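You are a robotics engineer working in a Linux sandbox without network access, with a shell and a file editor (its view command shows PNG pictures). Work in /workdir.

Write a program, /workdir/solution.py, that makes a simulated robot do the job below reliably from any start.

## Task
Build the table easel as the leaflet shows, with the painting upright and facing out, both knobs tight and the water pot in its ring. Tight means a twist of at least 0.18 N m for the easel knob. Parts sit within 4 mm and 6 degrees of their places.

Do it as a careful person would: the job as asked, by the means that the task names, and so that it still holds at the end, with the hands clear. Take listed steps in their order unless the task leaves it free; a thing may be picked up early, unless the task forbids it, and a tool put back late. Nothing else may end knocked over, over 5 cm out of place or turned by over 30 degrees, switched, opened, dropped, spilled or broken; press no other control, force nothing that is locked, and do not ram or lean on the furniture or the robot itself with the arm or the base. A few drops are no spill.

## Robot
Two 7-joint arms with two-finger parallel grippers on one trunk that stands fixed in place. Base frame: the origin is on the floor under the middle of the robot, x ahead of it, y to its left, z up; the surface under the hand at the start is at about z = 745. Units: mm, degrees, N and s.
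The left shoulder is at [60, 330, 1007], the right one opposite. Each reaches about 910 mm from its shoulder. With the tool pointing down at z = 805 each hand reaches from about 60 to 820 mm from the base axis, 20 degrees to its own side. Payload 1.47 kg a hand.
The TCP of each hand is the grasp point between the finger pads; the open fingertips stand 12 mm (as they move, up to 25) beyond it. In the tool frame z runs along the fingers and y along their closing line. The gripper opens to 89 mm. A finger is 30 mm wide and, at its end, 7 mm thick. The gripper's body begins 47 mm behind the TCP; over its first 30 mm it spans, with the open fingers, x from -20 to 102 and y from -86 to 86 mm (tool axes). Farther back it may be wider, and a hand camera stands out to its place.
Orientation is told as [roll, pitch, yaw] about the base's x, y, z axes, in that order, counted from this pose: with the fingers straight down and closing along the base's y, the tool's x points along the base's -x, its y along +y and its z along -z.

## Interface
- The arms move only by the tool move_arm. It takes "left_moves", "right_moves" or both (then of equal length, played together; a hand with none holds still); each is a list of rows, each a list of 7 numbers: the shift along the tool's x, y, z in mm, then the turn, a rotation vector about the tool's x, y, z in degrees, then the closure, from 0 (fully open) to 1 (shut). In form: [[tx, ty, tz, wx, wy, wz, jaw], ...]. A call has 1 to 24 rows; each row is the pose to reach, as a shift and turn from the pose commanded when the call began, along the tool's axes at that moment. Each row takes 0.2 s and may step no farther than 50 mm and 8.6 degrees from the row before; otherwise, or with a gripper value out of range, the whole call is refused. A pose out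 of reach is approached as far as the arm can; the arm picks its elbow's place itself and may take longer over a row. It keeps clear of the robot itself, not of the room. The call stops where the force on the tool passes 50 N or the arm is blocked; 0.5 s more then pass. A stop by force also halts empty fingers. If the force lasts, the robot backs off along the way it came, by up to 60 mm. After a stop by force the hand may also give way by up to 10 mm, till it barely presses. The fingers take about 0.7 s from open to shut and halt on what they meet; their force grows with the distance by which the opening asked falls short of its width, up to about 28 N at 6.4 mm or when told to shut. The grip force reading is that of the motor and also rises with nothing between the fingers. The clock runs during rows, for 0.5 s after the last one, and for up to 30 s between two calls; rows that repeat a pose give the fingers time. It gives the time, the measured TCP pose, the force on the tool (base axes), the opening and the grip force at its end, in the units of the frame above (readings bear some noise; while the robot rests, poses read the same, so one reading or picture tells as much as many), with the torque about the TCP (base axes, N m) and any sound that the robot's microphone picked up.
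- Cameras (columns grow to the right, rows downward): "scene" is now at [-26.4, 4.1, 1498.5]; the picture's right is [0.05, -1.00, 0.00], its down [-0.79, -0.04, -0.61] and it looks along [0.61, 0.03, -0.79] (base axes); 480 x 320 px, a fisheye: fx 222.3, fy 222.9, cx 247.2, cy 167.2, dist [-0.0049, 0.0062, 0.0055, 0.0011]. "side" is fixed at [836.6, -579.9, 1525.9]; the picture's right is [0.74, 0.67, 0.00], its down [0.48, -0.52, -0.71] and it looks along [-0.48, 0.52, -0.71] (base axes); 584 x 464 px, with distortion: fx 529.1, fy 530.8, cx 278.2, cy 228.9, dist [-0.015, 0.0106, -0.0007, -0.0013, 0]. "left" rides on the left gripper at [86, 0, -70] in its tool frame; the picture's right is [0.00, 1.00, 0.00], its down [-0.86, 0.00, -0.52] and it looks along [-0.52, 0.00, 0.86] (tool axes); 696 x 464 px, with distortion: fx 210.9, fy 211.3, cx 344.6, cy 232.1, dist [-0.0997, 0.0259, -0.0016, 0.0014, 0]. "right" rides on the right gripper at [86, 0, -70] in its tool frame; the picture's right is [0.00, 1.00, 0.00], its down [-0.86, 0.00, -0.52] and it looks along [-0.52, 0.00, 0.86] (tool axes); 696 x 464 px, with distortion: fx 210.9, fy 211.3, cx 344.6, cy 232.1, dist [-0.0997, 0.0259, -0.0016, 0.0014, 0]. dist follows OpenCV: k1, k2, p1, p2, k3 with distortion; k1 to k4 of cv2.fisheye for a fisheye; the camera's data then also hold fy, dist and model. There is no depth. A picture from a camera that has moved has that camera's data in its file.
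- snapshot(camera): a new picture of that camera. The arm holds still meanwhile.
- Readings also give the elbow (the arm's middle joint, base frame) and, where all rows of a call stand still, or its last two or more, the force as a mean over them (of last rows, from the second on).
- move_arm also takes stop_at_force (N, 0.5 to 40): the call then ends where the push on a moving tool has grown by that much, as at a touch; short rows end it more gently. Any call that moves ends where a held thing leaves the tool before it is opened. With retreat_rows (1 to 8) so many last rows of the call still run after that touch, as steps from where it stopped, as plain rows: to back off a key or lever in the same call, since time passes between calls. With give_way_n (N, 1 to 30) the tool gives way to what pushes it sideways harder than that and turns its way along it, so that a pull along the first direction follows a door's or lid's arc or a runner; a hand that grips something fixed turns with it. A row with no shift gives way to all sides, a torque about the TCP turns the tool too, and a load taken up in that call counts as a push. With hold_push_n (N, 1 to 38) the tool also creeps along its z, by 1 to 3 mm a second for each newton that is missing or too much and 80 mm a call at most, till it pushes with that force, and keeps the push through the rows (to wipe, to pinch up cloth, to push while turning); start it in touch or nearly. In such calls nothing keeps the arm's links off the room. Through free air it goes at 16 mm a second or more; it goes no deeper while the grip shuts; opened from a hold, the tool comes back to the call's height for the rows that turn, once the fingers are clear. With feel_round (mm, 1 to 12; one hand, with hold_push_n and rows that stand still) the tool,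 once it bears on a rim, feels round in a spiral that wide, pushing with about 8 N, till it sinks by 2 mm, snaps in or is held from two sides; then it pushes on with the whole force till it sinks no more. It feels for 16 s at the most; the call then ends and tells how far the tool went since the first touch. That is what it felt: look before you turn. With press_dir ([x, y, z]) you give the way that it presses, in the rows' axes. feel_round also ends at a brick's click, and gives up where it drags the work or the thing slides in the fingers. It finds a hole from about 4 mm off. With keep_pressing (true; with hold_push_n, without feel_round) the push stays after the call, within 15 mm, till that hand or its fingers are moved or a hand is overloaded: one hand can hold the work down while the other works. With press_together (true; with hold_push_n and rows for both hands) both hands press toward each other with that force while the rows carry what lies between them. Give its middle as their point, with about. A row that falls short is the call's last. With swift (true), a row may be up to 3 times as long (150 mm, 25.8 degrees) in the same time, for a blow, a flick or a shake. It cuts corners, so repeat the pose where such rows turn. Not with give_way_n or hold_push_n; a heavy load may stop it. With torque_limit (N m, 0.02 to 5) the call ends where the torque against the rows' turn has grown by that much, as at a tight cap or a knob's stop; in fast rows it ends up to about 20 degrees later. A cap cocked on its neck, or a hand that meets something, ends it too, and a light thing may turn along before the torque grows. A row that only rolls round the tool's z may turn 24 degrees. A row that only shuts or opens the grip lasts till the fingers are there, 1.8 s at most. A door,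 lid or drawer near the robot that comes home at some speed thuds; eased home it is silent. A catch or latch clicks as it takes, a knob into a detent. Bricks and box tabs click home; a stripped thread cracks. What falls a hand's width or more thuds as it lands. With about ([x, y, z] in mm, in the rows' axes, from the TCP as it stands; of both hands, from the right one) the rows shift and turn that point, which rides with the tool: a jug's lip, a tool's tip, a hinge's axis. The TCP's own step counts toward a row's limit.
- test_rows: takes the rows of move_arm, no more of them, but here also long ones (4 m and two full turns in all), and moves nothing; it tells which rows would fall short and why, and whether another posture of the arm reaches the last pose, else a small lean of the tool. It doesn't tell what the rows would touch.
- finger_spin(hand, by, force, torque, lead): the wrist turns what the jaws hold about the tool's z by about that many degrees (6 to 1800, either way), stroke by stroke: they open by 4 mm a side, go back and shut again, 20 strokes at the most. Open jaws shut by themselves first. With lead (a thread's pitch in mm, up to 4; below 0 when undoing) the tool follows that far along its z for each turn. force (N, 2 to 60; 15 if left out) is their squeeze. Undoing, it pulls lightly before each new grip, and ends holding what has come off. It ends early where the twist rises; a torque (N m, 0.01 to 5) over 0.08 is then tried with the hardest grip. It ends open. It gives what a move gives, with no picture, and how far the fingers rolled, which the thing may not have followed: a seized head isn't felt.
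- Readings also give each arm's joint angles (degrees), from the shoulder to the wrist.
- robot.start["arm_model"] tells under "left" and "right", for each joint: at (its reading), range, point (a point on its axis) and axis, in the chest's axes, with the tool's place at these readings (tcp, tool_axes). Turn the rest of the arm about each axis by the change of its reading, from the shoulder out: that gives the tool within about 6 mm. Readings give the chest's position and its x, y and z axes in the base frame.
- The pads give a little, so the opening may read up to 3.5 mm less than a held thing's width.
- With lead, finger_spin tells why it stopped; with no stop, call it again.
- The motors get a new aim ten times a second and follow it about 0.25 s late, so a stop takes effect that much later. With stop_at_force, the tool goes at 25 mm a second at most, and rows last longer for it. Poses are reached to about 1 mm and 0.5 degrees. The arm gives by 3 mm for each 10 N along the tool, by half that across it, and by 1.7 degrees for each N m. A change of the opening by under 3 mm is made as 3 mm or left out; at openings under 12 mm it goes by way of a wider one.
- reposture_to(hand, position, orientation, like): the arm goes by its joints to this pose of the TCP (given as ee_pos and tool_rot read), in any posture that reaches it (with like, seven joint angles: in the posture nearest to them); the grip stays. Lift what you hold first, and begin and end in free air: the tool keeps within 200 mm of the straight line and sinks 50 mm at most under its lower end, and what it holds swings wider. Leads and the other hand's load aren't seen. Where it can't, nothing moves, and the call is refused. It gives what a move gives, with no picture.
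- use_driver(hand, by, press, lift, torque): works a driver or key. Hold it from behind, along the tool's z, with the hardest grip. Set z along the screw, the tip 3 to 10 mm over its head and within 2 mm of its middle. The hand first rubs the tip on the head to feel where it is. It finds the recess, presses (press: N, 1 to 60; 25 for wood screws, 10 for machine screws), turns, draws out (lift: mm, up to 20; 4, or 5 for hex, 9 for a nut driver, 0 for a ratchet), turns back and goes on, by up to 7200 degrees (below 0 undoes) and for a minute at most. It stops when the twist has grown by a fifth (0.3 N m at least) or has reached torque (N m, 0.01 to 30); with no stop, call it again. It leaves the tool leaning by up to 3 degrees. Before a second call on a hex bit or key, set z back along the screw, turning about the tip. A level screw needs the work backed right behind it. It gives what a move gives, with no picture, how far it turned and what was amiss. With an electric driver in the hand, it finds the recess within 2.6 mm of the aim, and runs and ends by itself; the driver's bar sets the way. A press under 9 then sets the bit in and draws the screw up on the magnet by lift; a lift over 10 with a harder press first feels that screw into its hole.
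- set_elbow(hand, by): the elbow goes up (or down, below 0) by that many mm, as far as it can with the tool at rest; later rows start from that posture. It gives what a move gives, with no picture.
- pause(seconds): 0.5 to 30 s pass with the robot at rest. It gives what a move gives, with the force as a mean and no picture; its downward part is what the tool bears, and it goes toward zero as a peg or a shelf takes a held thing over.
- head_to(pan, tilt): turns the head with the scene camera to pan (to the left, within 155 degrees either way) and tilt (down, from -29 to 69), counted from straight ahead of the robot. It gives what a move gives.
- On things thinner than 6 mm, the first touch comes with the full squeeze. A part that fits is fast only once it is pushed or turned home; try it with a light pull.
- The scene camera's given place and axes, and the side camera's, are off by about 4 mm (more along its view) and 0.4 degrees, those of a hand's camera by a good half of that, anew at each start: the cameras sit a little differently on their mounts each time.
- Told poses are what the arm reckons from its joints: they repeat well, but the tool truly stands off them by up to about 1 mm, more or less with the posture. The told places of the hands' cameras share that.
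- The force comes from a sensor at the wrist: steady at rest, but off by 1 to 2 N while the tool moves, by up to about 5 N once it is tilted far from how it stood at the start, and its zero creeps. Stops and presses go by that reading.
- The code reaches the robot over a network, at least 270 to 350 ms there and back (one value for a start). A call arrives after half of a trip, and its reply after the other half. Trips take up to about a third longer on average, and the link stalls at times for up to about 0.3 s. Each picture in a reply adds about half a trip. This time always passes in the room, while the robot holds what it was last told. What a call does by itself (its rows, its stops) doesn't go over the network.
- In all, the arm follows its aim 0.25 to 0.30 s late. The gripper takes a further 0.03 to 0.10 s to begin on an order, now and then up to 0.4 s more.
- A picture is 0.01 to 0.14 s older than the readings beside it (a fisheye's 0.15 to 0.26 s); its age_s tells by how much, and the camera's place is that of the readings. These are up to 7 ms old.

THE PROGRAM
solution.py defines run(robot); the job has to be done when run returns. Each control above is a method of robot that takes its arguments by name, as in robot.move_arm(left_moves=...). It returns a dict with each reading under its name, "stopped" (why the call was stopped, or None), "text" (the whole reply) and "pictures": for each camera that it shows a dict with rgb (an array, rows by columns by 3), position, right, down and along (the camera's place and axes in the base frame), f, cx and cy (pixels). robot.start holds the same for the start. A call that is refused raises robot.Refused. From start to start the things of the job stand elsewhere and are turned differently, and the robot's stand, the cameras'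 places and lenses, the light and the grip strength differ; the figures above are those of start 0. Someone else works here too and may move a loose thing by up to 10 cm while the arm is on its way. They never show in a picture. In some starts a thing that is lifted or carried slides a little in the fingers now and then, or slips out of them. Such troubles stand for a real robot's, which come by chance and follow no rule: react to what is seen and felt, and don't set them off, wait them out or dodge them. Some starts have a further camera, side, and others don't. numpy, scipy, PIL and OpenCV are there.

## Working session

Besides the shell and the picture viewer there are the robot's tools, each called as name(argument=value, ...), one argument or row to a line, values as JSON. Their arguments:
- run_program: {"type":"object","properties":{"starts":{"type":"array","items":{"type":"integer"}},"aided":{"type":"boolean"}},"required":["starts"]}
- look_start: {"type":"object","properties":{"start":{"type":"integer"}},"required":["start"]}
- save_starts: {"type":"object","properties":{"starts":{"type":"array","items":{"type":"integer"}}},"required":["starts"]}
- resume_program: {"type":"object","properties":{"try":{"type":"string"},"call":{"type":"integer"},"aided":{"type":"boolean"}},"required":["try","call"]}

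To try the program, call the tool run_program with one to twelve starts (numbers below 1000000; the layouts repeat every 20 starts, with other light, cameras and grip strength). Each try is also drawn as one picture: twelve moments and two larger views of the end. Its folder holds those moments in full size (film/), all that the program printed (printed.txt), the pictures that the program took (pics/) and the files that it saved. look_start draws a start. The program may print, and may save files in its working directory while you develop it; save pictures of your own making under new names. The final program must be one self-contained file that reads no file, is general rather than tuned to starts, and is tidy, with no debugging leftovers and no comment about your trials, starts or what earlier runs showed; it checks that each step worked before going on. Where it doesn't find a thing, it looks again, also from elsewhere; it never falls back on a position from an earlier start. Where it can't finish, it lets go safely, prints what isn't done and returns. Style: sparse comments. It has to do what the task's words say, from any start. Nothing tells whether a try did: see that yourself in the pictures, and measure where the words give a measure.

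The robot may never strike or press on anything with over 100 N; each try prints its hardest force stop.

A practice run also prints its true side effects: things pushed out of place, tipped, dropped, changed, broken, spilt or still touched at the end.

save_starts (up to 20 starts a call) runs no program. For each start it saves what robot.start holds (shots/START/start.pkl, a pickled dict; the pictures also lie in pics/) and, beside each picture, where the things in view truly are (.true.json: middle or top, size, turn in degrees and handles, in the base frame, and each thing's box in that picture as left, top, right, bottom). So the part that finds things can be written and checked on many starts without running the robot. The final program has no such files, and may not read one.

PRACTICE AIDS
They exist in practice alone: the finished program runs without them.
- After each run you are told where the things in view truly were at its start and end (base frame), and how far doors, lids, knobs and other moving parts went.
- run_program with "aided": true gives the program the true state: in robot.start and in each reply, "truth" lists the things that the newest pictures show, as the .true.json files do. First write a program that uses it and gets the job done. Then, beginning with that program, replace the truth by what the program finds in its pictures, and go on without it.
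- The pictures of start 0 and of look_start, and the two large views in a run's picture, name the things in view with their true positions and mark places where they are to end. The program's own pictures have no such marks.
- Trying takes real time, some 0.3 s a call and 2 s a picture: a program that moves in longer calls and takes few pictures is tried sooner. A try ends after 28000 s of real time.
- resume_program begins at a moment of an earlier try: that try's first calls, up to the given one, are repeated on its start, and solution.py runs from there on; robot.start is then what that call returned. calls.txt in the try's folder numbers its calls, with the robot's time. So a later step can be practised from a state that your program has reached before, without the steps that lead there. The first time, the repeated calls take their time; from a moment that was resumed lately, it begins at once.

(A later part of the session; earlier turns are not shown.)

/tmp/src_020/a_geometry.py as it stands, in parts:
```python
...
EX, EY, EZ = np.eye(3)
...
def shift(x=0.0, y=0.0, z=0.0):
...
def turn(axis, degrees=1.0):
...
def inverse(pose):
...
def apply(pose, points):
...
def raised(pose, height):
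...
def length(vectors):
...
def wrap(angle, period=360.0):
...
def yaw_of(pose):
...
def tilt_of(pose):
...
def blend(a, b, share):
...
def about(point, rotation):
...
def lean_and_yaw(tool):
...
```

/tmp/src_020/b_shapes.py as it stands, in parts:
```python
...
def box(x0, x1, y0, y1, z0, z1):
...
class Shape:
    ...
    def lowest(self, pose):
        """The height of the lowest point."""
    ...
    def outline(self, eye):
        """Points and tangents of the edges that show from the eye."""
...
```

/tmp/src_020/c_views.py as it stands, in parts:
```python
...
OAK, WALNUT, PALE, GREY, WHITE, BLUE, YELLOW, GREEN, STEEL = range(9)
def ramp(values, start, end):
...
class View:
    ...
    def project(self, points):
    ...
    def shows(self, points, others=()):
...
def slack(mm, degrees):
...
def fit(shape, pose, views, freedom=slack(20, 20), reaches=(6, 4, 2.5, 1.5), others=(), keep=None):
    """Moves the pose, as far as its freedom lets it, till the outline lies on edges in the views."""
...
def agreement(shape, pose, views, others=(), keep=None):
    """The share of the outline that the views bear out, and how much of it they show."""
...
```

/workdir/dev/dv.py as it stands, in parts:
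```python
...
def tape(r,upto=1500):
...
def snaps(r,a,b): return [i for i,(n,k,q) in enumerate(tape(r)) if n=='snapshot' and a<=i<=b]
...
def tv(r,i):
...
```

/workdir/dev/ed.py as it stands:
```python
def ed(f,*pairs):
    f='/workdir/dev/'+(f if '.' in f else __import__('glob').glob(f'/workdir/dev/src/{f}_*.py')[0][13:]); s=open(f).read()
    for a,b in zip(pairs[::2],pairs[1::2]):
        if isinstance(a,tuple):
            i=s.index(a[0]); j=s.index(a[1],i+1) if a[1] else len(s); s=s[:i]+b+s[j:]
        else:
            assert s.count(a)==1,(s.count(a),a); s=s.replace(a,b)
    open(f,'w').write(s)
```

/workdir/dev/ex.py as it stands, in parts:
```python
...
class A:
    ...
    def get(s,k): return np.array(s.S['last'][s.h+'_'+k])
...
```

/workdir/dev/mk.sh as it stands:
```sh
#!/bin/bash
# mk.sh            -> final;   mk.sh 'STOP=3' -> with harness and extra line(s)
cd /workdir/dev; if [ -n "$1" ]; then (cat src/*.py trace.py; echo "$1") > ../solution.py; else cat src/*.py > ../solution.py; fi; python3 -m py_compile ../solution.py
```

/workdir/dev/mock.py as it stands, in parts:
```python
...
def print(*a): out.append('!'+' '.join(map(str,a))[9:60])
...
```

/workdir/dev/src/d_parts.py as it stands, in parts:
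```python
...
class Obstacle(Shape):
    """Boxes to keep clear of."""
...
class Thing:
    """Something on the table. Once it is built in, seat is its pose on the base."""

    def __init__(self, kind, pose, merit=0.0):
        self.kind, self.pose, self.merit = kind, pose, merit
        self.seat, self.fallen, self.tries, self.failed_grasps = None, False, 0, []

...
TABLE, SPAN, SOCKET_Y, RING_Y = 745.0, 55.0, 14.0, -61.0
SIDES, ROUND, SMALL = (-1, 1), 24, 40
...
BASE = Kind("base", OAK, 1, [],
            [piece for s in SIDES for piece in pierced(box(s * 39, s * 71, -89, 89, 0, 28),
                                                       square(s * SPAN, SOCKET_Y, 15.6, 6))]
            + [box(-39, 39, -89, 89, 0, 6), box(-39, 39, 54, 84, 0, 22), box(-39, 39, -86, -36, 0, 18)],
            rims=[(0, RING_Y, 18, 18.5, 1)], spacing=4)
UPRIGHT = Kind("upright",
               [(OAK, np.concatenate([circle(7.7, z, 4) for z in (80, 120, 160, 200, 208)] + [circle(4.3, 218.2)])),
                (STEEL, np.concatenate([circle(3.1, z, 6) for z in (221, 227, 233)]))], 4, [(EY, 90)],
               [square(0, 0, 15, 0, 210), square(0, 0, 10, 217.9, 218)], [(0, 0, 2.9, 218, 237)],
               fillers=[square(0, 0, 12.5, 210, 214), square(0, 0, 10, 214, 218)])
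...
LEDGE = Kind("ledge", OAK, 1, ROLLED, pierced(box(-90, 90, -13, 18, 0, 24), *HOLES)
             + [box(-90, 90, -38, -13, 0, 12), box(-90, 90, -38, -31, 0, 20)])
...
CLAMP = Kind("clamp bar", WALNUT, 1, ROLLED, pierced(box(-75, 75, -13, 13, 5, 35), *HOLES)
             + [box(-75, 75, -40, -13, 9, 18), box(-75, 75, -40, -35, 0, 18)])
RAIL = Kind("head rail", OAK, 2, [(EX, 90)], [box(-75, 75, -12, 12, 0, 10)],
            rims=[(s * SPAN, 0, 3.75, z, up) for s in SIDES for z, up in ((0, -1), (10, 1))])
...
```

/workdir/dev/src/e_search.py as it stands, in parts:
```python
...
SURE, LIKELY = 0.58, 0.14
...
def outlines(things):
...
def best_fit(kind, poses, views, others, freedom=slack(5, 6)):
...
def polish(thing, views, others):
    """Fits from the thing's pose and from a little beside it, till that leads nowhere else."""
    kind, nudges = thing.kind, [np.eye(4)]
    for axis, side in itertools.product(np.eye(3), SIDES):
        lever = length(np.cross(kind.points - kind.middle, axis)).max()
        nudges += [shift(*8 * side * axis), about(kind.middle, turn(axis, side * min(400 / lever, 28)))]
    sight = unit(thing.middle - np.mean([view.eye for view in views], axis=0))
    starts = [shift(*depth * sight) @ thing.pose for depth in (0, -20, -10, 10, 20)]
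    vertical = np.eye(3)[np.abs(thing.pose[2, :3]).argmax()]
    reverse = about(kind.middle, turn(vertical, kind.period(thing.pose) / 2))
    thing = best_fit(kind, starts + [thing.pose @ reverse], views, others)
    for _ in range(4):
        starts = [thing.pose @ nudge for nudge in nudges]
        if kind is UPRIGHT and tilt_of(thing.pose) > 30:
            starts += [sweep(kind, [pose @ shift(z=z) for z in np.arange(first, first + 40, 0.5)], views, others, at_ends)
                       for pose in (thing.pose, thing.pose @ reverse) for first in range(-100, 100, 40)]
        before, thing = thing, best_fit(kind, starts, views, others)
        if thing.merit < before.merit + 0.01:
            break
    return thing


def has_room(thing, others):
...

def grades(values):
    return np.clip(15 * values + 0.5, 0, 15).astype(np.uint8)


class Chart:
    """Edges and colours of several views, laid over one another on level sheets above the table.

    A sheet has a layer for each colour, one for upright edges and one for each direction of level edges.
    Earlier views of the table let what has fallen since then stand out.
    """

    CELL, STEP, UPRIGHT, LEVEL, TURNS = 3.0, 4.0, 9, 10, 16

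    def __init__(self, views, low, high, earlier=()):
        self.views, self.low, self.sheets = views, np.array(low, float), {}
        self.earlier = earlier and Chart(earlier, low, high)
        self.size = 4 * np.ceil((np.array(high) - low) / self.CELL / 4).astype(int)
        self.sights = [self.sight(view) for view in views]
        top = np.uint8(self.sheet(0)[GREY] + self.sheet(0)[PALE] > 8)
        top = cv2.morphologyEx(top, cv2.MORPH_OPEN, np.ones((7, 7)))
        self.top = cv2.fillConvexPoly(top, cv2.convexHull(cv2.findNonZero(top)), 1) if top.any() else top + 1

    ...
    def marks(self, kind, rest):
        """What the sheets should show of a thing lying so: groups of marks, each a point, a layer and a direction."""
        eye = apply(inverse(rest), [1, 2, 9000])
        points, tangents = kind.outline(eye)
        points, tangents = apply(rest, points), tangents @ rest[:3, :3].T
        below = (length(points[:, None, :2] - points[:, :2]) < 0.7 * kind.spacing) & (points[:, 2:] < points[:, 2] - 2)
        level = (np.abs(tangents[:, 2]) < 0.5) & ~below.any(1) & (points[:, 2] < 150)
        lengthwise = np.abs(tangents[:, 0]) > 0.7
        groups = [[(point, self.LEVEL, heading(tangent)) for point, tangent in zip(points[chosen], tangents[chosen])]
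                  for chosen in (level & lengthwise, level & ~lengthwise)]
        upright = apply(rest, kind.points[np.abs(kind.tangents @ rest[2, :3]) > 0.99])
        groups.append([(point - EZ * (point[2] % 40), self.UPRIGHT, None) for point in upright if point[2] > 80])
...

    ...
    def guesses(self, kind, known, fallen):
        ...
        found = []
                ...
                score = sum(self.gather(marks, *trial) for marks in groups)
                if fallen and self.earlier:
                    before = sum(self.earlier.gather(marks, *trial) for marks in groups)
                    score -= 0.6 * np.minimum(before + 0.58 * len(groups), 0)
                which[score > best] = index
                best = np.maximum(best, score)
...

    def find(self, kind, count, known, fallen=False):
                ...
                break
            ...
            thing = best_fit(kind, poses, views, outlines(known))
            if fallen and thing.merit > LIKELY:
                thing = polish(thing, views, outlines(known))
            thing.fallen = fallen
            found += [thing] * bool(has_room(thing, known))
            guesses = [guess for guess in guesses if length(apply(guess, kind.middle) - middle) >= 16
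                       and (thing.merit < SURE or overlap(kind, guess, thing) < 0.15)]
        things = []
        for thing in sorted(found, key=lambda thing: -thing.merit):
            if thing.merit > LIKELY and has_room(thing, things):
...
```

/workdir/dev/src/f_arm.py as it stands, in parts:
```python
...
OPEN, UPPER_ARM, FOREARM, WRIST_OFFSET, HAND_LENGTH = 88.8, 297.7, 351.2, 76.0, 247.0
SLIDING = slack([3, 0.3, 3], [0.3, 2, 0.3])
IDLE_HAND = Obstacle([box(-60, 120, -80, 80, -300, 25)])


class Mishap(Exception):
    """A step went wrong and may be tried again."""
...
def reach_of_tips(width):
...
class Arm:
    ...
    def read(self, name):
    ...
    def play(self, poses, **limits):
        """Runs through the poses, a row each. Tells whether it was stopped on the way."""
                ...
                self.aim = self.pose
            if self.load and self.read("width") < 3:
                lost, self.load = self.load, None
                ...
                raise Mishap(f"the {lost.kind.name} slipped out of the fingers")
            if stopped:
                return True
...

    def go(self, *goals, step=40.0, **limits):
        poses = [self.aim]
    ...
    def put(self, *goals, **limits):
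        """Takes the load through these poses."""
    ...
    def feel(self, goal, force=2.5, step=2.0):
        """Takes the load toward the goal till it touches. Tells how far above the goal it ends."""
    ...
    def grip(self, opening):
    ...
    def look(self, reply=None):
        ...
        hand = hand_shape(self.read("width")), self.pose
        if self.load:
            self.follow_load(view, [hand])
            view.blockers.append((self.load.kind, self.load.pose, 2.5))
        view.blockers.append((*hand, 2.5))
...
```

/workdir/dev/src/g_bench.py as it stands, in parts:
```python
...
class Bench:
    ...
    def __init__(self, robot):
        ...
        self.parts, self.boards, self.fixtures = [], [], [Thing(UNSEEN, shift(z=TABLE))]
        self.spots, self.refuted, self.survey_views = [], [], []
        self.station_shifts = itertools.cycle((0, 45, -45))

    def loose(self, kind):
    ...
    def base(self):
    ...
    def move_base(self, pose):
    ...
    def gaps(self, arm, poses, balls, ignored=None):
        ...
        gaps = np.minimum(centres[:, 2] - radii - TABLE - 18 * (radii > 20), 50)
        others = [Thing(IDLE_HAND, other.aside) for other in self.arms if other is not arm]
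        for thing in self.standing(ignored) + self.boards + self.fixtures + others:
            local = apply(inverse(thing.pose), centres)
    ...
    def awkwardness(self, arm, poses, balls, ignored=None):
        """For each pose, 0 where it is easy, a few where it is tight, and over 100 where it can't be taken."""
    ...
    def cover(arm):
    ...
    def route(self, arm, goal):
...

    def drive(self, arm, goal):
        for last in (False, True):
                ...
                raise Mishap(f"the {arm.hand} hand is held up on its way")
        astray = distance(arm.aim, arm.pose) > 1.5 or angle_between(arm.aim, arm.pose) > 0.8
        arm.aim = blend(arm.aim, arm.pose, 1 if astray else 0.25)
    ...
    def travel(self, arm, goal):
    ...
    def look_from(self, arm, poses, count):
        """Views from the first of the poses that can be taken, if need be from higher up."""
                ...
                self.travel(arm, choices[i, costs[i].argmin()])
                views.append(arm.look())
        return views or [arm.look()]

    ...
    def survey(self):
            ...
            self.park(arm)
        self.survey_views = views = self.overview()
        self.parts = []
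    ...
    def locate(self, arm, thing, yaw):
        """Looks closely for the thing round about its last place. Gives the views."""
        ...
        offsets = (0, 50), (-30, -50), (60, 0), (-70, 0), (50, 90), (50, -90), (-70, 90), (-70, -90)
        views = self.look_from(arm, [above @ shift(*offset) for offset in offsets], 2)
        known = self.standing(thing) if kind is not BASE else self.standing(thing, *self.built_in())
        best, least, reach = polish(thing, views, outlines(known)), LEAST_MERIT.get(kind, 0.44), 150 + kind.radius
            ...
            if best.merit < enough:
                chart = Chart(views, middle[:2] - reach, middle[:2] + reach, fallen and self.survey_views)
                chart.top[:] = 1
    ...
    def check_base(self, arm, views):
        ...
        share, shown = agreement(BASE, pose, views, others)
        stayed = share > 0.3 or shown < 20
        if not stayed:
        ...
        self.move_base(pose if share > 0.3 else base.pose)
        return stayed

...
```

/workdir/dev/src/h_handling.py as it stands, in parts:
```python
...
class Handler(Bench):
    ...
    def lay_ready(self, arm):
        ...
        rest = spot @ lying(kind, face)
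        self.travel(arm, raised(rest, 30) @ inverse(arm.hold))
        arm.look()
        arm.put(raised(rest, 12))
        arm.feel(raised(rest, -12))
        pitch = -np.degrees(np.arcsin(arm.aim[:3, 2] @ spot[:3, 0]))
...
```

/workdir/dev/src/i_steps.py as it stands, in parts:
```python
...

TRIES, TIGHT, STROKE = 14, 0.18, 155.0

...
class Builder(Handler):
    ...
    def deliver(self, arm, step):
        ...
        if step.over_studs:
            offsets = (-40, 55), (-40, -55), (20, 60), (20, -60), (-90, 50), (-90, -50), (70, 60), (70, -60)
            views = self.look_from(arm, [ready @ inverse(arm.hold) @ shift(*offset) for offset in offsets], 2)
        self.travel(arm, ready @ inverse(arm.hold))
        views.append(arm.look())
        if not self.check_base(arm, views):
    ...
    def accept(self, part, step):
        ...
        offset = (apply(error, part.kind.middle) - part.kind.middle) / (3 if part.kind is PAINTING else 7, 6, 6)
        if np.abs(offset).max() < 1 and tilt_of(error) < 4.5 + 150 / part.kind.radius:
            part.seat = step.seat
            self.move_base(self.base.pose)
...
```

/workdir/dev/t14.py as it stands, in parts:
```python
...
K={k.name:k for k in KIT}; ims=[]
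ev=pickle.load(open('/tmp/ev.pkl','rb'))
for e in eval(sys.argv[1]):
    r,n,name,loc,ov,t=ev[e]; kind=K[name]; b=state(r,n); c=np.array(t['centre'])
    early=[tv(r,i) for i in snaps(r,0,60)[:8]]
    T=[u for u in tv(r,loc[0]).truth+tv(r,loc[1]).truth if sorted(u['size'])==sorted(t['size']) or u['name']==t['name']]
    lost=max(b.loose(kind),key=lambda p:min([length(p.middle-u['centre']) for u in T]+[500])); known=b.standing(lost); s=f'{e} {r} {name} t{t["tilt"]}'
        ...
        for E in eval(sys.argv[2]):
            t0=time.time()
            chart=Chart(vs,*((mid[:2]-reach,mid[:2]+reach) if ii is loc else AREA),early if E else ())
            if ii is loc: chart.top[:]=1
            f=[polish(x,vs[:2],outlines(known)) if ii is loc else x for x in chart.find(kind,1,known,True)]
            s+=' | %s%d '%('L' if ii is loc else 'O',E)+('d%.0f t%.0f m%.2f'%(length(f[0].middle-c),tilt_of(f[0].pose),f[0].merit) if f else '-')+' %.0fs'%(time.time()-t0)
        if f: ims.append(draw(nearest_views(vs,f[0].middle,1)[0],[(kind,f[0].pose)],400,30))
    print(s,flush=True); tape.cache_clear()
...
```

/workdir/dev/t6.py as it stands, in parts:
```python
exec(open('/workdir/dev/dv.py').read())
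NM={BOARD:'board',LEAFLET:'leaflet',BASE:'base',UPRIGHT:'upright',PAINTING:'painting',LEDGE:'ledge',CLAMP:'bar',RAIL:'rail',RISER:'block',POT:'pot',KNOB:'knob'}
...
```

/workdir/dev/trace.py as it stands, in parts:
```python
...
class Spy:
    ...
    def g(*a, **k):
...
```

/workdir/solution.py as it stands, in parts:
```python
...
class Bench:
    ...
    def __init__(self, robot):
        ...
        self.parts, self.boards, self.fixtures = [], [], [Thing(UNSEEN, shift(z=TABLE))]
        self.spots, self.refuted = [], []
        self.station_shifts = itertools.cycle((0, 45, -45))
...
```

```bash
cd /workdir/dev; sed -i "s/sorted(u\['size'\])==sorted(t\['size'\]) or //" t14.py
(timeout 560 python3 t14.py 'range(0,33,2)' '(0,1)' > /tmp/o1 2>&1 &  timeout 560 python3 t14.py 'range(1,33,2)' '(0,1)' > /tmp/o2 2>&1; wait); sort -n /tmp/o1 /tmp/o2
```

```text
    lost=max(b.loose(kind),key=lambda p:min([length(p.middle-u['centre']) for u in T]+[500])); known=b.standing(lost); s=f'{e} {r} {name} t{t["tilt"]}'
  File "/workdir/dev/t14.py", line 10, in <module>
0 16_27 knob t177 | L0 d348 t2 m0.28 3s | L1 d364 t89 m0.32 5s | O0 d2 t177 m0.54 8s | O1 d2 t177 m0.54 8s
Traceback (most recent call last):
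ValueError: max() iterable argument is empty
1 20_44 knob t180 | L0 d3 t179 m0.67 2s | L1 d3 t179 m0.67 2s
2 20_44 water pot t0 | L0 d3 t1 m0.52 2s | L1 d3 t1 m0.52 2s
3 20_46 upright t90 | L0 d67 t1 m0.27 8s | L1 - 2s
4 20_48 upright t89 | L0 d362 t93 m0.25 8s | L1 - 2s
5 20_49 upright t100 | L0 d1 t100 m0.48 5s | L1 - 2s
6 20_52 upright t90 | L0 d257 t0 m0.25 5s | L1 d3 t91 m0.68 5s
7 20_52 riser t90 | L0 d1 t90 m0.71 2s | L1 d1 t90 m0.70 2s
8 20_52 clamp bar t8 | L0 d2 t8 m0.77 3s | L1 d2 t8 m0.77 5s
9 20_54 riser t0 | L0 d1 t0 m0.80 2s | L1 d1 t0 m0.80 2s
10 20_54 ledge t0 | L0 d1 t0 m0.76 4s | L1 d1 t179 m0.68 11s
11 20_54 clamp bar t178 | L0 d3 t177 m0.57 11s | L1 d3 t177 m0.57 9s
12 20_57 riser t0 | L0 d1 t0 m0.82 2s | L1 d1 t0 m0.82 2s
13 20_57 ledge t0 | L0 d1 t0 m0.66 4s | L1 d1 t0 m0.66 6s
14 20_57 head rail t175 | L0 d1 t4 m0.61 2s | L1 d1 t4 m0.61 2s
15 21_46 upright t0 | L0 d1 t0 m0.48 6s | L1 d29 t0 m0.17 4s
16 21_46 ledge t9 | L0 d0 t9 m0.73 7s | L1 d0 t9 m0.73 14s
17 21_46 water pot t90 | L0 d3 t91 m0.59 2s | L1 d2 t91 m0.60 2s
18 21_48 upright t84 | L0 d278 t91 m0.20 7s | L1 - 2s | O0 d318 t1 m0.31 4s | O1 - 4s
19 21_48 riser t180 | L0 d219 t78 m0.18 4s | L1 - 2s
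20 21_48 ledge t9 | L0 d1 t10 m0.71 3s | L1 d1 t10 m0.71 4s
21 21_48 clamp bar t18 | L0 d2 t17 m0.82 3s | L1 d2 t17 m0.82 5s
22 21_48 knob t112 | L0 d3 t101 m0.56 2s | L1 d6 t32 m0.52 6s
23 21_49 upright t101 | L0 - 1s | L1 - 2s | O0 - 3s | O1 - 5s
25 21_49 clamp bar t180 | L0 d2 t177 m0.60 3s | L1 d2 t177 m0.60 5s
27 21_53 upright t0 | L0 d1 t0 m0.59 3s | L1 d48 t1 m0.17 4s
29 21_53 clamp bar t117 | L0 d8 t73 m0.39 12s | L1 d1 t5 m0.49 15s | O0 d5 t60 m0.53 21s | O1 d2 t119 m0.48 33s
31 21_54 ledge t90 | L0 d3 t90 m0.67 3s | L1 d6 t91 m0.55 12s
```

```bash
cd /workdir/dev; python3 - <<'E'
from ed import ed
ed('e','''        eye = apply(inverse(rest), [1, 2, 9000])
''','''        if kind is UPRIGHT and tilt_of(rest) > 30:
            halves = np.split(apply(rest, np.linspace(5 * EZ, 205 * EZ, 16)), 2)
            return ([[(point + [0, 8 * side, 4], self.LEVEL, 0) for point in half for side in SIDES] for half in halves]
                    + [[(point, OAK, None) for point in half] for half in halves])
        eye = apply(inverse(rest), [1, 2, 9000])
''')
ed('d',"4, [(EY, 90)],\n","4,\n               [(EY, 90), (EY, 82), (EY, 98)],\n")
ed('t14.py','lost=max(b.loose(kind),','lost=max(b.loose(kind),default=None,',
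"' %.0fs'%(time.time()-t0)","' %.0fs'%(time.time()-t0)+' r%s'%[i for i,p in enumerate(G[0]) if length(apply(p,kind.middle)-c)<15+.25*kind.radius][:2]",
"ev=pickle","G=[0]; _g=Chart.guesses\ndef g(*a): G[0]=_g(*a); return G[0]\nChart.guesses=g\nev=pickle")
E
(timeout 560 python3 t14.py '3,4,5,23,24' '(0,1)' > /tmp/o1 2>&1 &  timeout 560 python3 t14.py '6,18,15,27,28' '(0,1)' > /tmp/o2 2>&1; wait); sort -n /tmp/o1 /tmp/o2
```

```text
3 20_46 upright t90 | L0 d21 t95 m0.20 7s r[0, 1] | L1 - 4s r[51, 52]
4 20_48 upright t89 | L0 d358 t81 m0.20 7s r[18, 21] | L1 d1 t89 m0.49 14s r[0, 1]
5 20_49 upright t100 | L0 d389 t87 m0.65 16s r[2, 4] | L1 d12 t100 m0.50 20s r[2, 4]
6 20_52 upright t90 | L0 d3 t91 m0.68 5s r[0, 1] | L1 d3 t91 m0.68 7s r[0, 1]
15 21_46 upright t0 | L0 d1 t0 m0.48 5s r[0, 6] | L1 d29 t0 m0.17 6s r[0, 4]
18 21_48 upright t84 | L0 d306 t85 m0.16 12s r[21, 22] | L1 - 4s r[16, 20] | O0 d2 t84 m0.40 25s r[2, 3] | O1 d2 t84 m0.40 24s r[0, 1]
23 21_49 upright t101 | L0 d4 t100 m0.66 5s r[0, 1] | L1 d4 t100 m0.66 7s r[5, 6] | O0 d1 t101 m0.36 14s r[1, 2] | O1 - 8s r[10, 12]
24 21_49 upright t90 | L0 d1 t90 m0.49 21s r[0, 1] | L1 d1 t90 m0.49 13s r[2, 6]
27 21_53 upright t0 | L0 d1 t0 m0.59 4s r[0] | L1 d48 t1 m0.17 6s r[9]
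28 21_53 upright t0 | L0 d1 t0 m0.57 11s r[0, 5] | L1 d30 t0 m0.28 7s r[0, 1]
```

```bash
cd /workdir/dev; python3 - <<'E'
from ed import ed
ed('e','''    Earlier views of the table let what has fallen since then stand out.
''','',', earlier=()):','):','''        self.earlier = earlier and Chart(earlier, low, high)
''','',('                if fallen and self.earlier','                which[score'),'')
ed('g','self.spots, self.refuted, self.survey_views = [], [], []','self.spots, self.refuted = [], []','self.survey_views = views','views',', fallen and self.survey_views','')
ed('i',', self.survey_views','')
ed('t14.py',',early if E else ()','','    early=[tv(r,i) for i in snaps(r,0,60)[:8]]\n','')
E
timeout 560 python3 t14.py '3,4,5,29,22' '(0,)'
```

```text
3 20_46 upright t90 | L0 d21 t95 m0.20 8s r[0, 1]
4 20_48 upright t89 | L0 d358 t81 m0.20 8s r[18, 21]
5 20_49 upright t100 | L0 d389 t87 m0.65 16s r[2, 4]
29 21_53 clamp bar t117 | L0 d8 t73 m0.39 13s r[0, 1] | O0 d5 t60 m0.53 19s r[0, 1]
22 21_48 knob t112 | L0 d3 t101 m0.56 2s r[0, 1]
```

View /workdir/pics/ov.png

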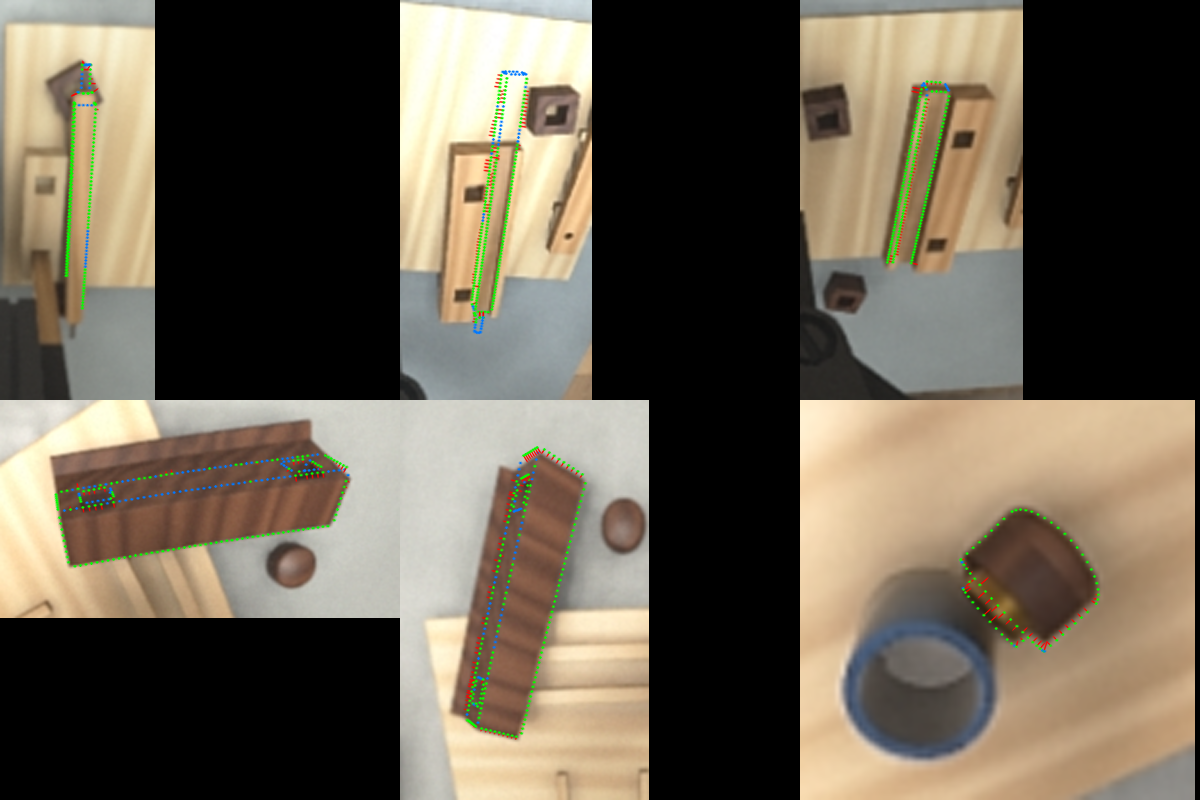

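```bash
cd /workdir/dev; python3 - <<'E'
from ed import ed
ed('e','''    thing = best_fit(kind, starts + [thing.pose @ reverse], views, others)
    for _ in range(4):
        starts = [thing.pose @ nudge for nudge in nudges]
''','''    rolls = [about(kind.middle, turn(EX, angle) @ turn(EZ, end)) for angle in range(0, 360, 30) for end in (0, 180)
             if thing.fallen and kind in (LEDGE, CLAMP, RAIL)]
    thing = best_fit(kind, starts + [thing.pose @ reverse], views, others)
    for _ in range(4):
        starts = [thing.pose @ nudge for nudge in nudges]
        if thing.merit < 0.7:
            starts += [fit(kind, thing.pose @ roll, views, slack(6, 8), (10, 6), others) for roll in rolls]
''',
'''def grades(''','''def borrows_edges(thing, views, others):
    """Whether most of the thing's outline only lies on the outlines of other things."""
    def pixels(view, part):
        points = apply(part.pose, part.kind.outline(apply(inverse(part.pose), view.eye))[0])
        return view.project(points[view.shows(points)])

    shared = [[False]]
    for view in views:
        taken = [pixels(view, other) for other in others if isinstance(other.kind, Kind)] + [[(0, 0)]]
        shared.append(KDTree(np.concatenate(taken)).query(pixels(view, thing))[0] < 1.8)
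    return np.concatenate(shared).mean()


def grades(''',
'''            if fallen and thing.merit > LIKELY:
                thing = polish(thing, views, outlines(known))
            thing.fallen = fallen
''','''            thing.fallen = fallen
            if fallen and thing.merit > LIKELY:
                thing = polish(thing, views, outlines(known))
                DBG.append((thing, borrows_edges(thing, views, known), has_room(thing, known)))
            thing.fallen = fallen
''')
ed('t14.py','t0=time.time()','t0=time.time(); DBG=[]',"        if f: ims","        s+=' '+' '.join('%.0f/%.2f/b%.2f'%(length(x.middle-c),x.merit,bb) for x,bb,room in DBG if room and x.merit>.2)\n        if f: ims")
E
(timeout 560 python3 t14.py 'range(0,33,2)' '(0,)' > /tmp/o1 2>&1 &  timeout 560 python3 t14.py 'range(1,33,2)' '(0,)' > /tmp/o2 2>&1; wait); sort -n /tmp/o1 /tmp/o2
```

```text
                                                                     ~~~~~~~~~~^^^^^^^^^^^^^^^^^^^
                                                                     ~~~~~~~~~~^^^^^^^^^^^^^^^^^^^
    DBG.append((thing, borrows_edges(thing, views, known), has_room(thing, known)))
    DBG.append((thing, borrows_edges(thing, views, known), has_room(thing, known)))
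    ^^^
    ^^^
    f=[polish(x,vs[:2],outlines(known)) if ii is loc else x for x in chart.find(kind,1,known,True)]
    f=[polish(x,vs[:2],outlines(known)) if ii is loc else x for x in chart.find(kind,1,known,True)]
  File "/workdir/dev/src/e_search.py", line 215, in find
  File "/workdir/dev/src/e_search.py", line 215, in find
  File "/workdir/dev/t14.py", line 20, in <module>
  File "/workdir/dev/t14.py", line 20, in <module>
NameError: name 'DBG' is not defined
NameError: name 'DBG' is not defined
Traceback (most recent call last):
Traceback (most recent call last):
```

```bash
cd /workdir/dev; sed -i 's/DBG=\[\]/DBG=sys.modules["dv"].DBG=[]/' t14.py
(timeout 560 python3 t14.py 'range(0,33,2)' '(0,)' > /tmp/o1 2>&1 &  timeout 560 python3 t14.py 'range(1,33,2)' '(0,)' > /tmp/o2 2>&1; wait); sort -n /tmp/o1 /tmp/o2
```

```text
0 16_27 knob t177 | L0 d348 t2 m0.28 3s r[] 339/0.23/b0.00 358/0.26/b0.00 348/0.27/b0.00 373/0.26/b0.00 | O0 d2 t177 m0.54 8s r[0, 1] 2/0.54/b0.00 508/0.28/b0.55
1 20_44 knob t180 | L0 d3 t179 m0.67 2s r[0, 1] 3/0.66/b0.00
2 20_44 water pot t0 | L0 d3 t1 m0.52 2s r[0, 1] 3/0.54/b0.00
3 20_46 upright t90 | L0 d21 t95 m0.20 8s r[0, 1] 
4 20_48 upright t89 | L0 d358 t81 m0.20 8s r[18, 21] 346/0.22/b0.56 370/0.20/b0.60
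5 20_49 upright t100 | L0 d389 t87 m0.65 15s r[2, 4] 1/0.52/b0.06 1/0.45/b0.04 1/0.45/b0.04 386/0.62/b0.98
6 20_52 upright t90 | L0 d3 t91 m0.68 5s r[0, 1] 3/0.68/b0.00
7 20_52 riser t90 | L0 d1 t90 m0.71 1s r[0, 1] 1/0.71/b0.00
8 20_52 clamp bar t8 | L0 d2 t8 m0.77 3s r[0, 1] 2/0.77/b0.00
9 20_54 riser t0 | L0 d1 t0 m0.80 2s r[0, 1] 1/0.80/b0.00
10 20_54 ledge t0 | L0 d1 t0 m0.76 4s r[0, 1] 1/0.76/b0.00
11 20_54 clamp bar t178 | L0 d3 t177 m0.57 38s r[0, 1] 3/0.57/b0.00 16/0.40/b0.00 38/0.32/b0.00 15/0.37/b0.00 29/0.34/b0.00
12 20_57 riser t0 | L0 d1 t0 m0.82 2s r[0, 1] 1/0.82/b0.00
13 20_57 ledge t0 | L0 d1 t0 m0.66 7s r[0, 1] 1/0.66/b0.00
14 20_57 head rail t175 | L0 d1 t4 m0.61 4s r[0, 1] 1/0.61/b0.00
15 21_46 upright t0 | L0 d1 t0 m0.48 5s r[0, 6] 1/0.48/b0.09
16 21_46 ledge t9 | L0 d0 t9 m0.73 11s r[2, 4] 44/0.48/b0.05 0/0.73/b0.05
17 21_46 water pot t90 | L0 d3 t91 m0.59 1s r[0, 1] 3/0.58/b0.00
18 21_48 upright t84 | L0 d306 t85 m0.16 12s r[21, 22] 306/0.32/b0.72 282/0.22/b0.60 | O0 d2 t84 m0.40 23s r[2, 3] 318/0.31/b0.33 2/0.40/b0.21 2/0.38/b0.21 1/0.36/b0.20 2/0.40/b0.21
19 21_48 riser t180 | L0 d219 t78 m0.18 3s r[] 
20 21_48 ledge t9 | L0 d1 t10 m0.71 3s r[0, 1] 1/0.71/b0.04
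21 21_48 clamp bar t18 | L0 d2 t17 m0.82 3s r[0, 1] 2/0.82/b0.06
22 21_48 knob t112 | L0 d3 t101 m0.56 2s r[0, 1] 3/0.62/b0.15
23 21_49 upright t101 | L0 d4 t100 m0.66 5s r[0, 1] 4/0.66/b0.21 | O0 d1 t101 m0.36 15s r[1, 2] 1/0.36/b0.23 1/0.36/b0.23
24 21_49 upright t90 | L0 d1 t90 m0.49 21s r[0, 1] 0/0.48/b0.14 1/0.48/b0.14 122/0.22/b0.45 0/0.48/b0.14 0/0.48/b0.14 4/0.28/b0.13
25 21_49 clamp bar t180 | L0 d2 t177 m0.60 8s r[0, 1] 2/0.60/b0.01
26 21_49 water pot t90 | L0 d2 t88 m0.57 2s r[0, 1] 1/0.55/b0.00
27 21_53 upright t0 | L0 d1 t0 m0.59 4s r[0] 1/0.59/b0.04
28 21_53 upright t0 | L0 d1 t0 m0.57 10s r[0, 5] 1/0.57/b0.11
29 21_53 clamp bar t117 | L0 d1 t6 m0.48 50s r[0, 1] 12/0.44/b0.00 15/0.38/b0.00 3/0.48/b0.00 22/0.36/b0.00 2/0.48/b0.00 | O0 d5 t60 m0.53 73s r[0, 1] 5/0.53/b0.00 5/0.53/b0.00 5/0.53/b0.00 27/0.38/b0.01 5/0.53/b0.00
30 21_54 riser t90 | L0 d2 t90 m0.74 1s r[0, 1] 2/0.74/b0.00
31 21_54 ledge t90 | L0 d3 t90 m0.67 7s r[0, 1] 3/0.67/b0.00
32 21_57 water pot t90 | L0 d2 t91 m0.63 1s r[0, 1] 2/0.63/b0.00
```

```bash
cd /workdir; grep -H "BASE" runs/0{16,20,21}_start*/log.txt | python3 -c "
import sys,re,numpy as np
R=[]
for l in sys.stdin:
    a,b=l.split('BASE'); x=[float(v) for v in re.findall(r'-?\d+\.?\d*',b)]
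    if len(x)<13: continue
    R.append(x)
    if 'False' in b or np.hypot(x[0],x[1])>1.3 or abs(x[5])>.8 or x[6]<.5: print(re.sub(r'runs/|start|/log.txt| \d+s','',a),b.split()[0],x[:2],x[5],x[6:8],x[8:10])
R=np.array(R); print(len(R),np.percentile(R[:,7],[0,1,5,20,50]),np.percentile(R[:,6],[0,1,5,20,50]))
"
```

```text
016_20:[254]  True [0.3, 1.5] 0.1 [0.8, 316.0] [0.4, -1.6]
016_20:[281]  True [0.2, -1.4] 0.0 [0.77, 301.0] [0.2, -0.1]
016_23:[181]  True [-1.2, -1.1] -0.1 [0.83, 70.0] [-1.1, 1.0]
016_23:[238]  True [0.9, 1.2] -0.0 [0.77, 286.0] [-0.0, 0.2]
016_31:[177]  True [-0.1, -1.6] 0.1 [0.75, 37.0] [-1.3, -0.1]
016_31:[257]  True [-0.8, -1.1] 0.1 [0.82, 305.0] [-0.7, 0.9]
016_31:[470]  True [-0.6, -1.2] 0.3 [0.57, 220.0] [-1.3, 1.7]
016_39:[65]  True [0.7, 2.3] -0.8 [0.81, 491.0] [0.2, -0.2]
016_39:[233]  True [-1.1, -1.7] -0.2 [0.79, 151.0] [0.2, -0.5]
020_44:[83]  True [-0.7, -1.2] -0.1 [0.73, 242.0] [0.7, 0.5]
020_44:[185]  True [-1.8, -0.7] 0.1 [0.78, 42.0] [1.3, 1.7]
020_52:[133]  True [1.2, 0.0] -0.9 [0.72, 28.0] [0.7, -1.2]
020_52:[191]  False [13.3, 16.8] 13.1 [0.83, 590.0] [1.6, -0.7]
020_52:[225]  True [-1.1, -1.3] -0.2 [0.84, 615.0] [0.7, -1.3]
020_54:[140]  True [-0.0, 0.0] 0.0 [0.0, 0.0] [-0.6, -0.3]
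020_54:[150]  True [2.9, -4.5] 0.7 [0.71, 51.0] [-5.6, -2.2]
020_54:[166]  True [-3.1, 4.1] -0.7 [0.88, 236.0] [-1.0, 0.1]
020_54:[293]  True [-1.5, -0.8] 0.2 [0.78, 39.0] [-1.3, 1.5]
020_57:[215]  True [1.2, -1.6] 0.0 [0.76, 40.0] [1.7, 1.2]
020_57:[224]  True [-0.4, 1.3] 0.2 [0.8, 273.0] [0.3, 1.0]
021_46:[222]  True [-1.5, -1.2] -0.3 [0.78, 45.0] [-1.5, 1.7]
021_48:[342]  True [-0.0, -0.0] 0.0 [0.0, 0.0] [-1.5, -0.1]
021_48:[357]  True [-0.0, -0.0] 0.0 [0.0, 0.0] [-1.5, -1.1]
021_48:[500]  True [-1.9, -0.9] 0.2 [0.79, 41.0] [1.0, -2.9]
021_48:[563]  True [2.2, 0.5] -0.1 [0.81, 179.0] [-1.2, -0.9]
021_48:[712]  True [-1.3, -0.6] -0.2 [0.76, 261.0] [-1.1, -1.9]
021_49:[202]  True [-2.2, 1.5] -0.2 [0.78, 79.0] [1.5, 2.4]
021_49:[212]  True [-0.0, 0.0] 0.0 [0.0, 0.0] [1.5, 2.4]
021_49:[248]  True [2.1, -1.4] -0.0 [0.85, 561.0] [-0.1, 0.5]
021_50:[189]  True [1.7, -1.3] 0.0 [0.74, 41.0] [1.1, 2.8]
021_50:[198]  True [-0.5, 1.3] 0.1 [0.77, 278.0] [0.2, 1.8]
021_54:[87]  True [0.8, 2.9] 0.3 [0.7, 205.0] [1.9, -1.9]
021_54:[113]  True [-0.4, -2.7] -0.4 [0.87, 233.0] [-1.2, 0.2]
021_57:[188]  True [1.1, -2.1] -0.1 [0.75, 40.0] [2.0, 0.9]
021_57:[197]  True [-0.0, 1.4] 0.2 [0.74, 275.0] [0.5, 1.2]
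021_57:[230]  True [-1.3, -0.3] -0.1 [0.81, 170.0] [0.5, -0.2]
021_57:[286]  True [-1.3, -0.7] 0.1 [0.75, 330.0] [-0.0, -1.0]
021_57:[398]  True [1.1, 1.2] 0.2 [0.8, 342.0] [-0.1, -0.1]
021_57:[559]  True [-0.3, 0.9] -0.1 [0.44, 222.0] [-0.4, -0.3]
357 [  0.    10.08  41.   185.   275.  ] [0.     0.2464 0.7    0.77   0.8   ]
```

```bash
cd /workdir/dev; python3 - <<'E'
from ed import ed
ed('e','''        if thing.merit < 0.7:
            starts += [fit(kind, thing.pose @ roll, views, slack(6, 8), (10, 6), others) for roll in rolls]
''','''        while rolls:
            starts.append(fit(kind, thing.pose @ rolls.pop(), views, slack(6, 8), (10, 6), others))
''','range(0, 360, 30) for end','range(0, 360, 45) for end',
'return np.concatenate(shared).mean()','return np.concatenate(shared).mean() > 0.44',
'"""Whether most of','"""Whether much of',
('                DBG.append','            guesses = [guess'),'''                thing.merit *= not borrows_edges(thing, views, known)
            found += [thing] * bool(has_room(thing, known))
''',
'''            break
    return thing
''','''            break
    return Thing(kind, thing.pose, thing.merit, fallen)
''','kind, nudges = thing.kind, [np.eye(4)]','kind, fallen, nudges = thing.kind, thing.fallen, [np.eye(4)]','if thing.fallen and kind in','if fallen and kind in')
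ed('d','pose, merit=0.0):\n        self.kind, self.pose, self.merit = kind, pose, merit\n        self.seat, self.fallen, self.tries, self.failed_grasps = None, False, 0, []',
 'pose, merit=0.0, fallen=False):\n        self.kind, self.pose, self.merit, self.fallen = kind, pose, merit, fallen\n        self.seat, self.tries, self.failed_grasps = None, 0, []')
ed('t14.py',('        s+=\' \'+','        if f: ims'),'')
ed('f',('            if self.load and self.read("width") < 3:','            if stopped:'),'''            if self.load:
                self.check_grip()
''',
'''    def go(self''','''    def check_grip(self):
        """An upright that slides down in the fingers may be caught by its stud."""
        load, width = self.load, self.read("width")
        if width < 3:
            self.load, pose = None, self.pose @ self.hold
            load.pose, load.fallen = raised(pose, TABLE + 8 - load.kind.lowest(pose)), True
            raise Mishap(f"the {load.kind.name} slipped out of the fingers")
        drop = 221 - apply(inverse(self.hold), reach_of_tips(width) * EZ)[2]
        if load.kind is UPRIGHT and width < 12 and drop > 20:
            self.hold, self.sighting = self.hold @ shift(z=-drop), (self.sighting[0] @ shift(z=-drop), self.sighting[1])
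            raise Mishap("the upright has slid in the fingers")

    def go(self''',
'''IDLE_HAND = Obstacle([box(-60, 120, -80, 80, -300, 25)])
''','''IDLE_HAND = Obstacle([box(-60, 120, -80, 80, -300, 25)])
SHOULDER = Obstacle([box(-100, 100, -70, 70, -260, 110), box(-70, 70, -100, 100, -260, 110)])
''')
ed('g','''        others = [Thing(IDLE_HAND, other.aside) for other in self.arms if other is not arm]
''','''        idle = self.arms[arm is self.arms[0]]
        others = [Thing(IDLE_HAND, idle.aside)] + [Thing(SHOULDER, shift(*each.shoulder)) for each in self.arms]
''',
'''        self.station_shifts = itertools.cycle((0, 45, -45))
''','''        self.station_shifts, self.chance, self.wary_drives = itertools.cycle((0, 45, -45)), np.random.default_rng(0), 0
''',
('    def drive(','        astray ='),'''    def sidestep(self, arm):
        """Feels its way to an easier pose nearby."""
        steps = self.chance.normal([0, 0, 30], [40, 40, 15], (12, 3))
        ways = np.array([[shift(*share * step) @ arm.aim for share in (0.4, 0.7, 1)] for step in steps])
        arm.go(ways[self.awkwardness(arm, ways, self.cover(arm)).sum(1).argmin(), -1], step=5, stop_at_force=4)

    def drive(self, arm, goal):
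        """Takes the hand to the goal. For a while after a bump it goes slowly and by feel."""
        for last in (False, False, True):
            self.wary_drives -= 1
            stopped = arm.play(self.route(arm, goal), **{"stop_at_force": 6} if self.wary_drives > 0 else {})
            if not stopped:
                break
            if length(arm.read("wrist_force")) > 9 or any(word in str(arm.reply["stopped"]) for word in ("force", "push")):
                self.wary_drives = 6
                arm.go(raised(arm.aim, 40), step=5, stop_at_force=8)
                self.sidestep(arm)
                arm.look()
                raise Mishap(f"the {arm.hand} hand met something on its way")
            self.sidestep(arm)
            if last:
                raise Mishap(f"the {arm.hand} hand is held up on its way")
''',
'''                views.append(arm.look())
        return views or''','''                if not arm.opening and not arm.load:
                    arm.grip(OPEN)
                views.append(arm.look())
        return views or''',
'''        views = self.look_from(arm, [above @ shift(*offset) for offset in offsets], 2)
''','''        offsets = apply(turn(EZ, 50 * max(thing.tries - 1, 0)), np.c_[offsets, np.zeros(8)])
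        views = self.look_from(arm, [above @ shift(*offset) for offset in offsets], 2 + thing.fallen)
''',
('        stayed = share > 0.3','        return stayed'),'''        last_share, last_shown = agreement(BASE, pose, views[-1:], others)
        stayed = (share > 0.3 or shown < 20) and (last_share > 0.25 or last_shown < 30)
        if stayed:
            base.pose = blend(base.pose, pose, ramp(shown, 30, 120))
        else:
            self.locate(arm, base, lean_and_yaw(arm.aim)[3])
        self.move_base(base.pose)
''')
ed('h','''        self.travel(arm, raised(rest, 30) @ inverse(arm.hold))
        arm.look()
        arm.put(raised(rest, 12))
        arm.feel(raised(rest, -12))''','''        self.travel(arm, raised(rest, 50) @ inverse(arm.hold))
        arm.look()
        arm.feel(raised(rest, 25))
        arm.feel(raised(rest, -12))''')
ed('i','''        views = []
        if step.over_studs:
            offsets = (-40, 55), (-40, -55), (20, 60), (20, -60), (-90, 50), (-90, -50), (70, 60), (70, -60)
            views = self.look_from(arm, [ready @ inverse(arm.hold) @ shift(*offset) for offset in offsets], 2)
''','''        offsets = (-40, 55), (-40, -55), (20, 60), (20, -60), (-90, 50), (-90, -50), (70, 60), (70, -60)
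        stations = [ready @ inverse(arm.hold) @ shift(*offset) for offset in offsets]
        views = self.look_from(arm, stations, 1 + step.over_studs)
''',
'''        if np.abs(offset).max() < 1 and tilt_of(error) < 4.5 + 150 / part.kind.radius:
''','''        turned = abs(wrap(yaw_of(error), 360 / part.kind.fold))
        if np.abs(offset).max() < 1 and tilt_of(error) < 4.5 + 150 / part.kind.radius and turned < 20:
''','TRIES, TIGHT, STROKE = 14','TRIES, TIGHT, STROKE = 18')
E
cat > /tmp/a.py <<'E'
exec(open('/workdir/dev/dv.py').read())
import re
S={}
for r in ('21_40','21_57','16_27'):
    for n,k,q in tape(r):
        if q.get('stopped'): S.setdefault(re.sub(r'[\d.]+|left|right','',q['stopped'])[:150],q['stopped'])
for s in S.values(): print(s,'\n')
E
python3 /tmp/a.py; (python3 mock.py 'range(0,10)' >/tmp/o1 2>&1 & python3 mock.py 'range(10,20)' > /tmp/o2 2>&1; wait); cat /tmp/o1 /tmp/o2 | cut -c1-200
```

```text
stopped in row 10 (left hand): the force on the tool changed by as much as was asked; the commanded pose now lies on the row's line, as far along as the tool got 

stopped in row 4 (left hand): the force on the tool passed its limit at 50 N (the readings are from after the stop); the commanded pose is now the measured one 

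stopped in row 9 (right hand): the torque grew by the amount asked; the commanded pose is now the measured one 

stopped in row 7 (right hand): the held thing left the tool; the commanded pose is now the measured one 

0 kn:l11/30*,r0/0
1 kn:r9/15*,r0/0 kn:l11/29*,r0/0
2 kn:r1/15*,r0/0
3 kn:r0/0*,r1/0
5 kn:r9/15*,r0/0
10 kn:l2/15*,l0/0
16 kn:r0/15*,r0/0
19 kn:l10/15*,l1/0
```

```bash
cd /workdir/dev; python3 - <<'E'
from ed import ed
ed('g','any(word in str(arm.reply["stopped"]) for word in ("force", "push"))','"force" in str(arm.reply["stopped"])')
E
./mk.sh 'STOP=99; MAXT=2200; MAXR=4000'; python3 -m pyflakes ../solution.py 2>&1 | head
```

```text
python3.13: No module named pyflakes
```

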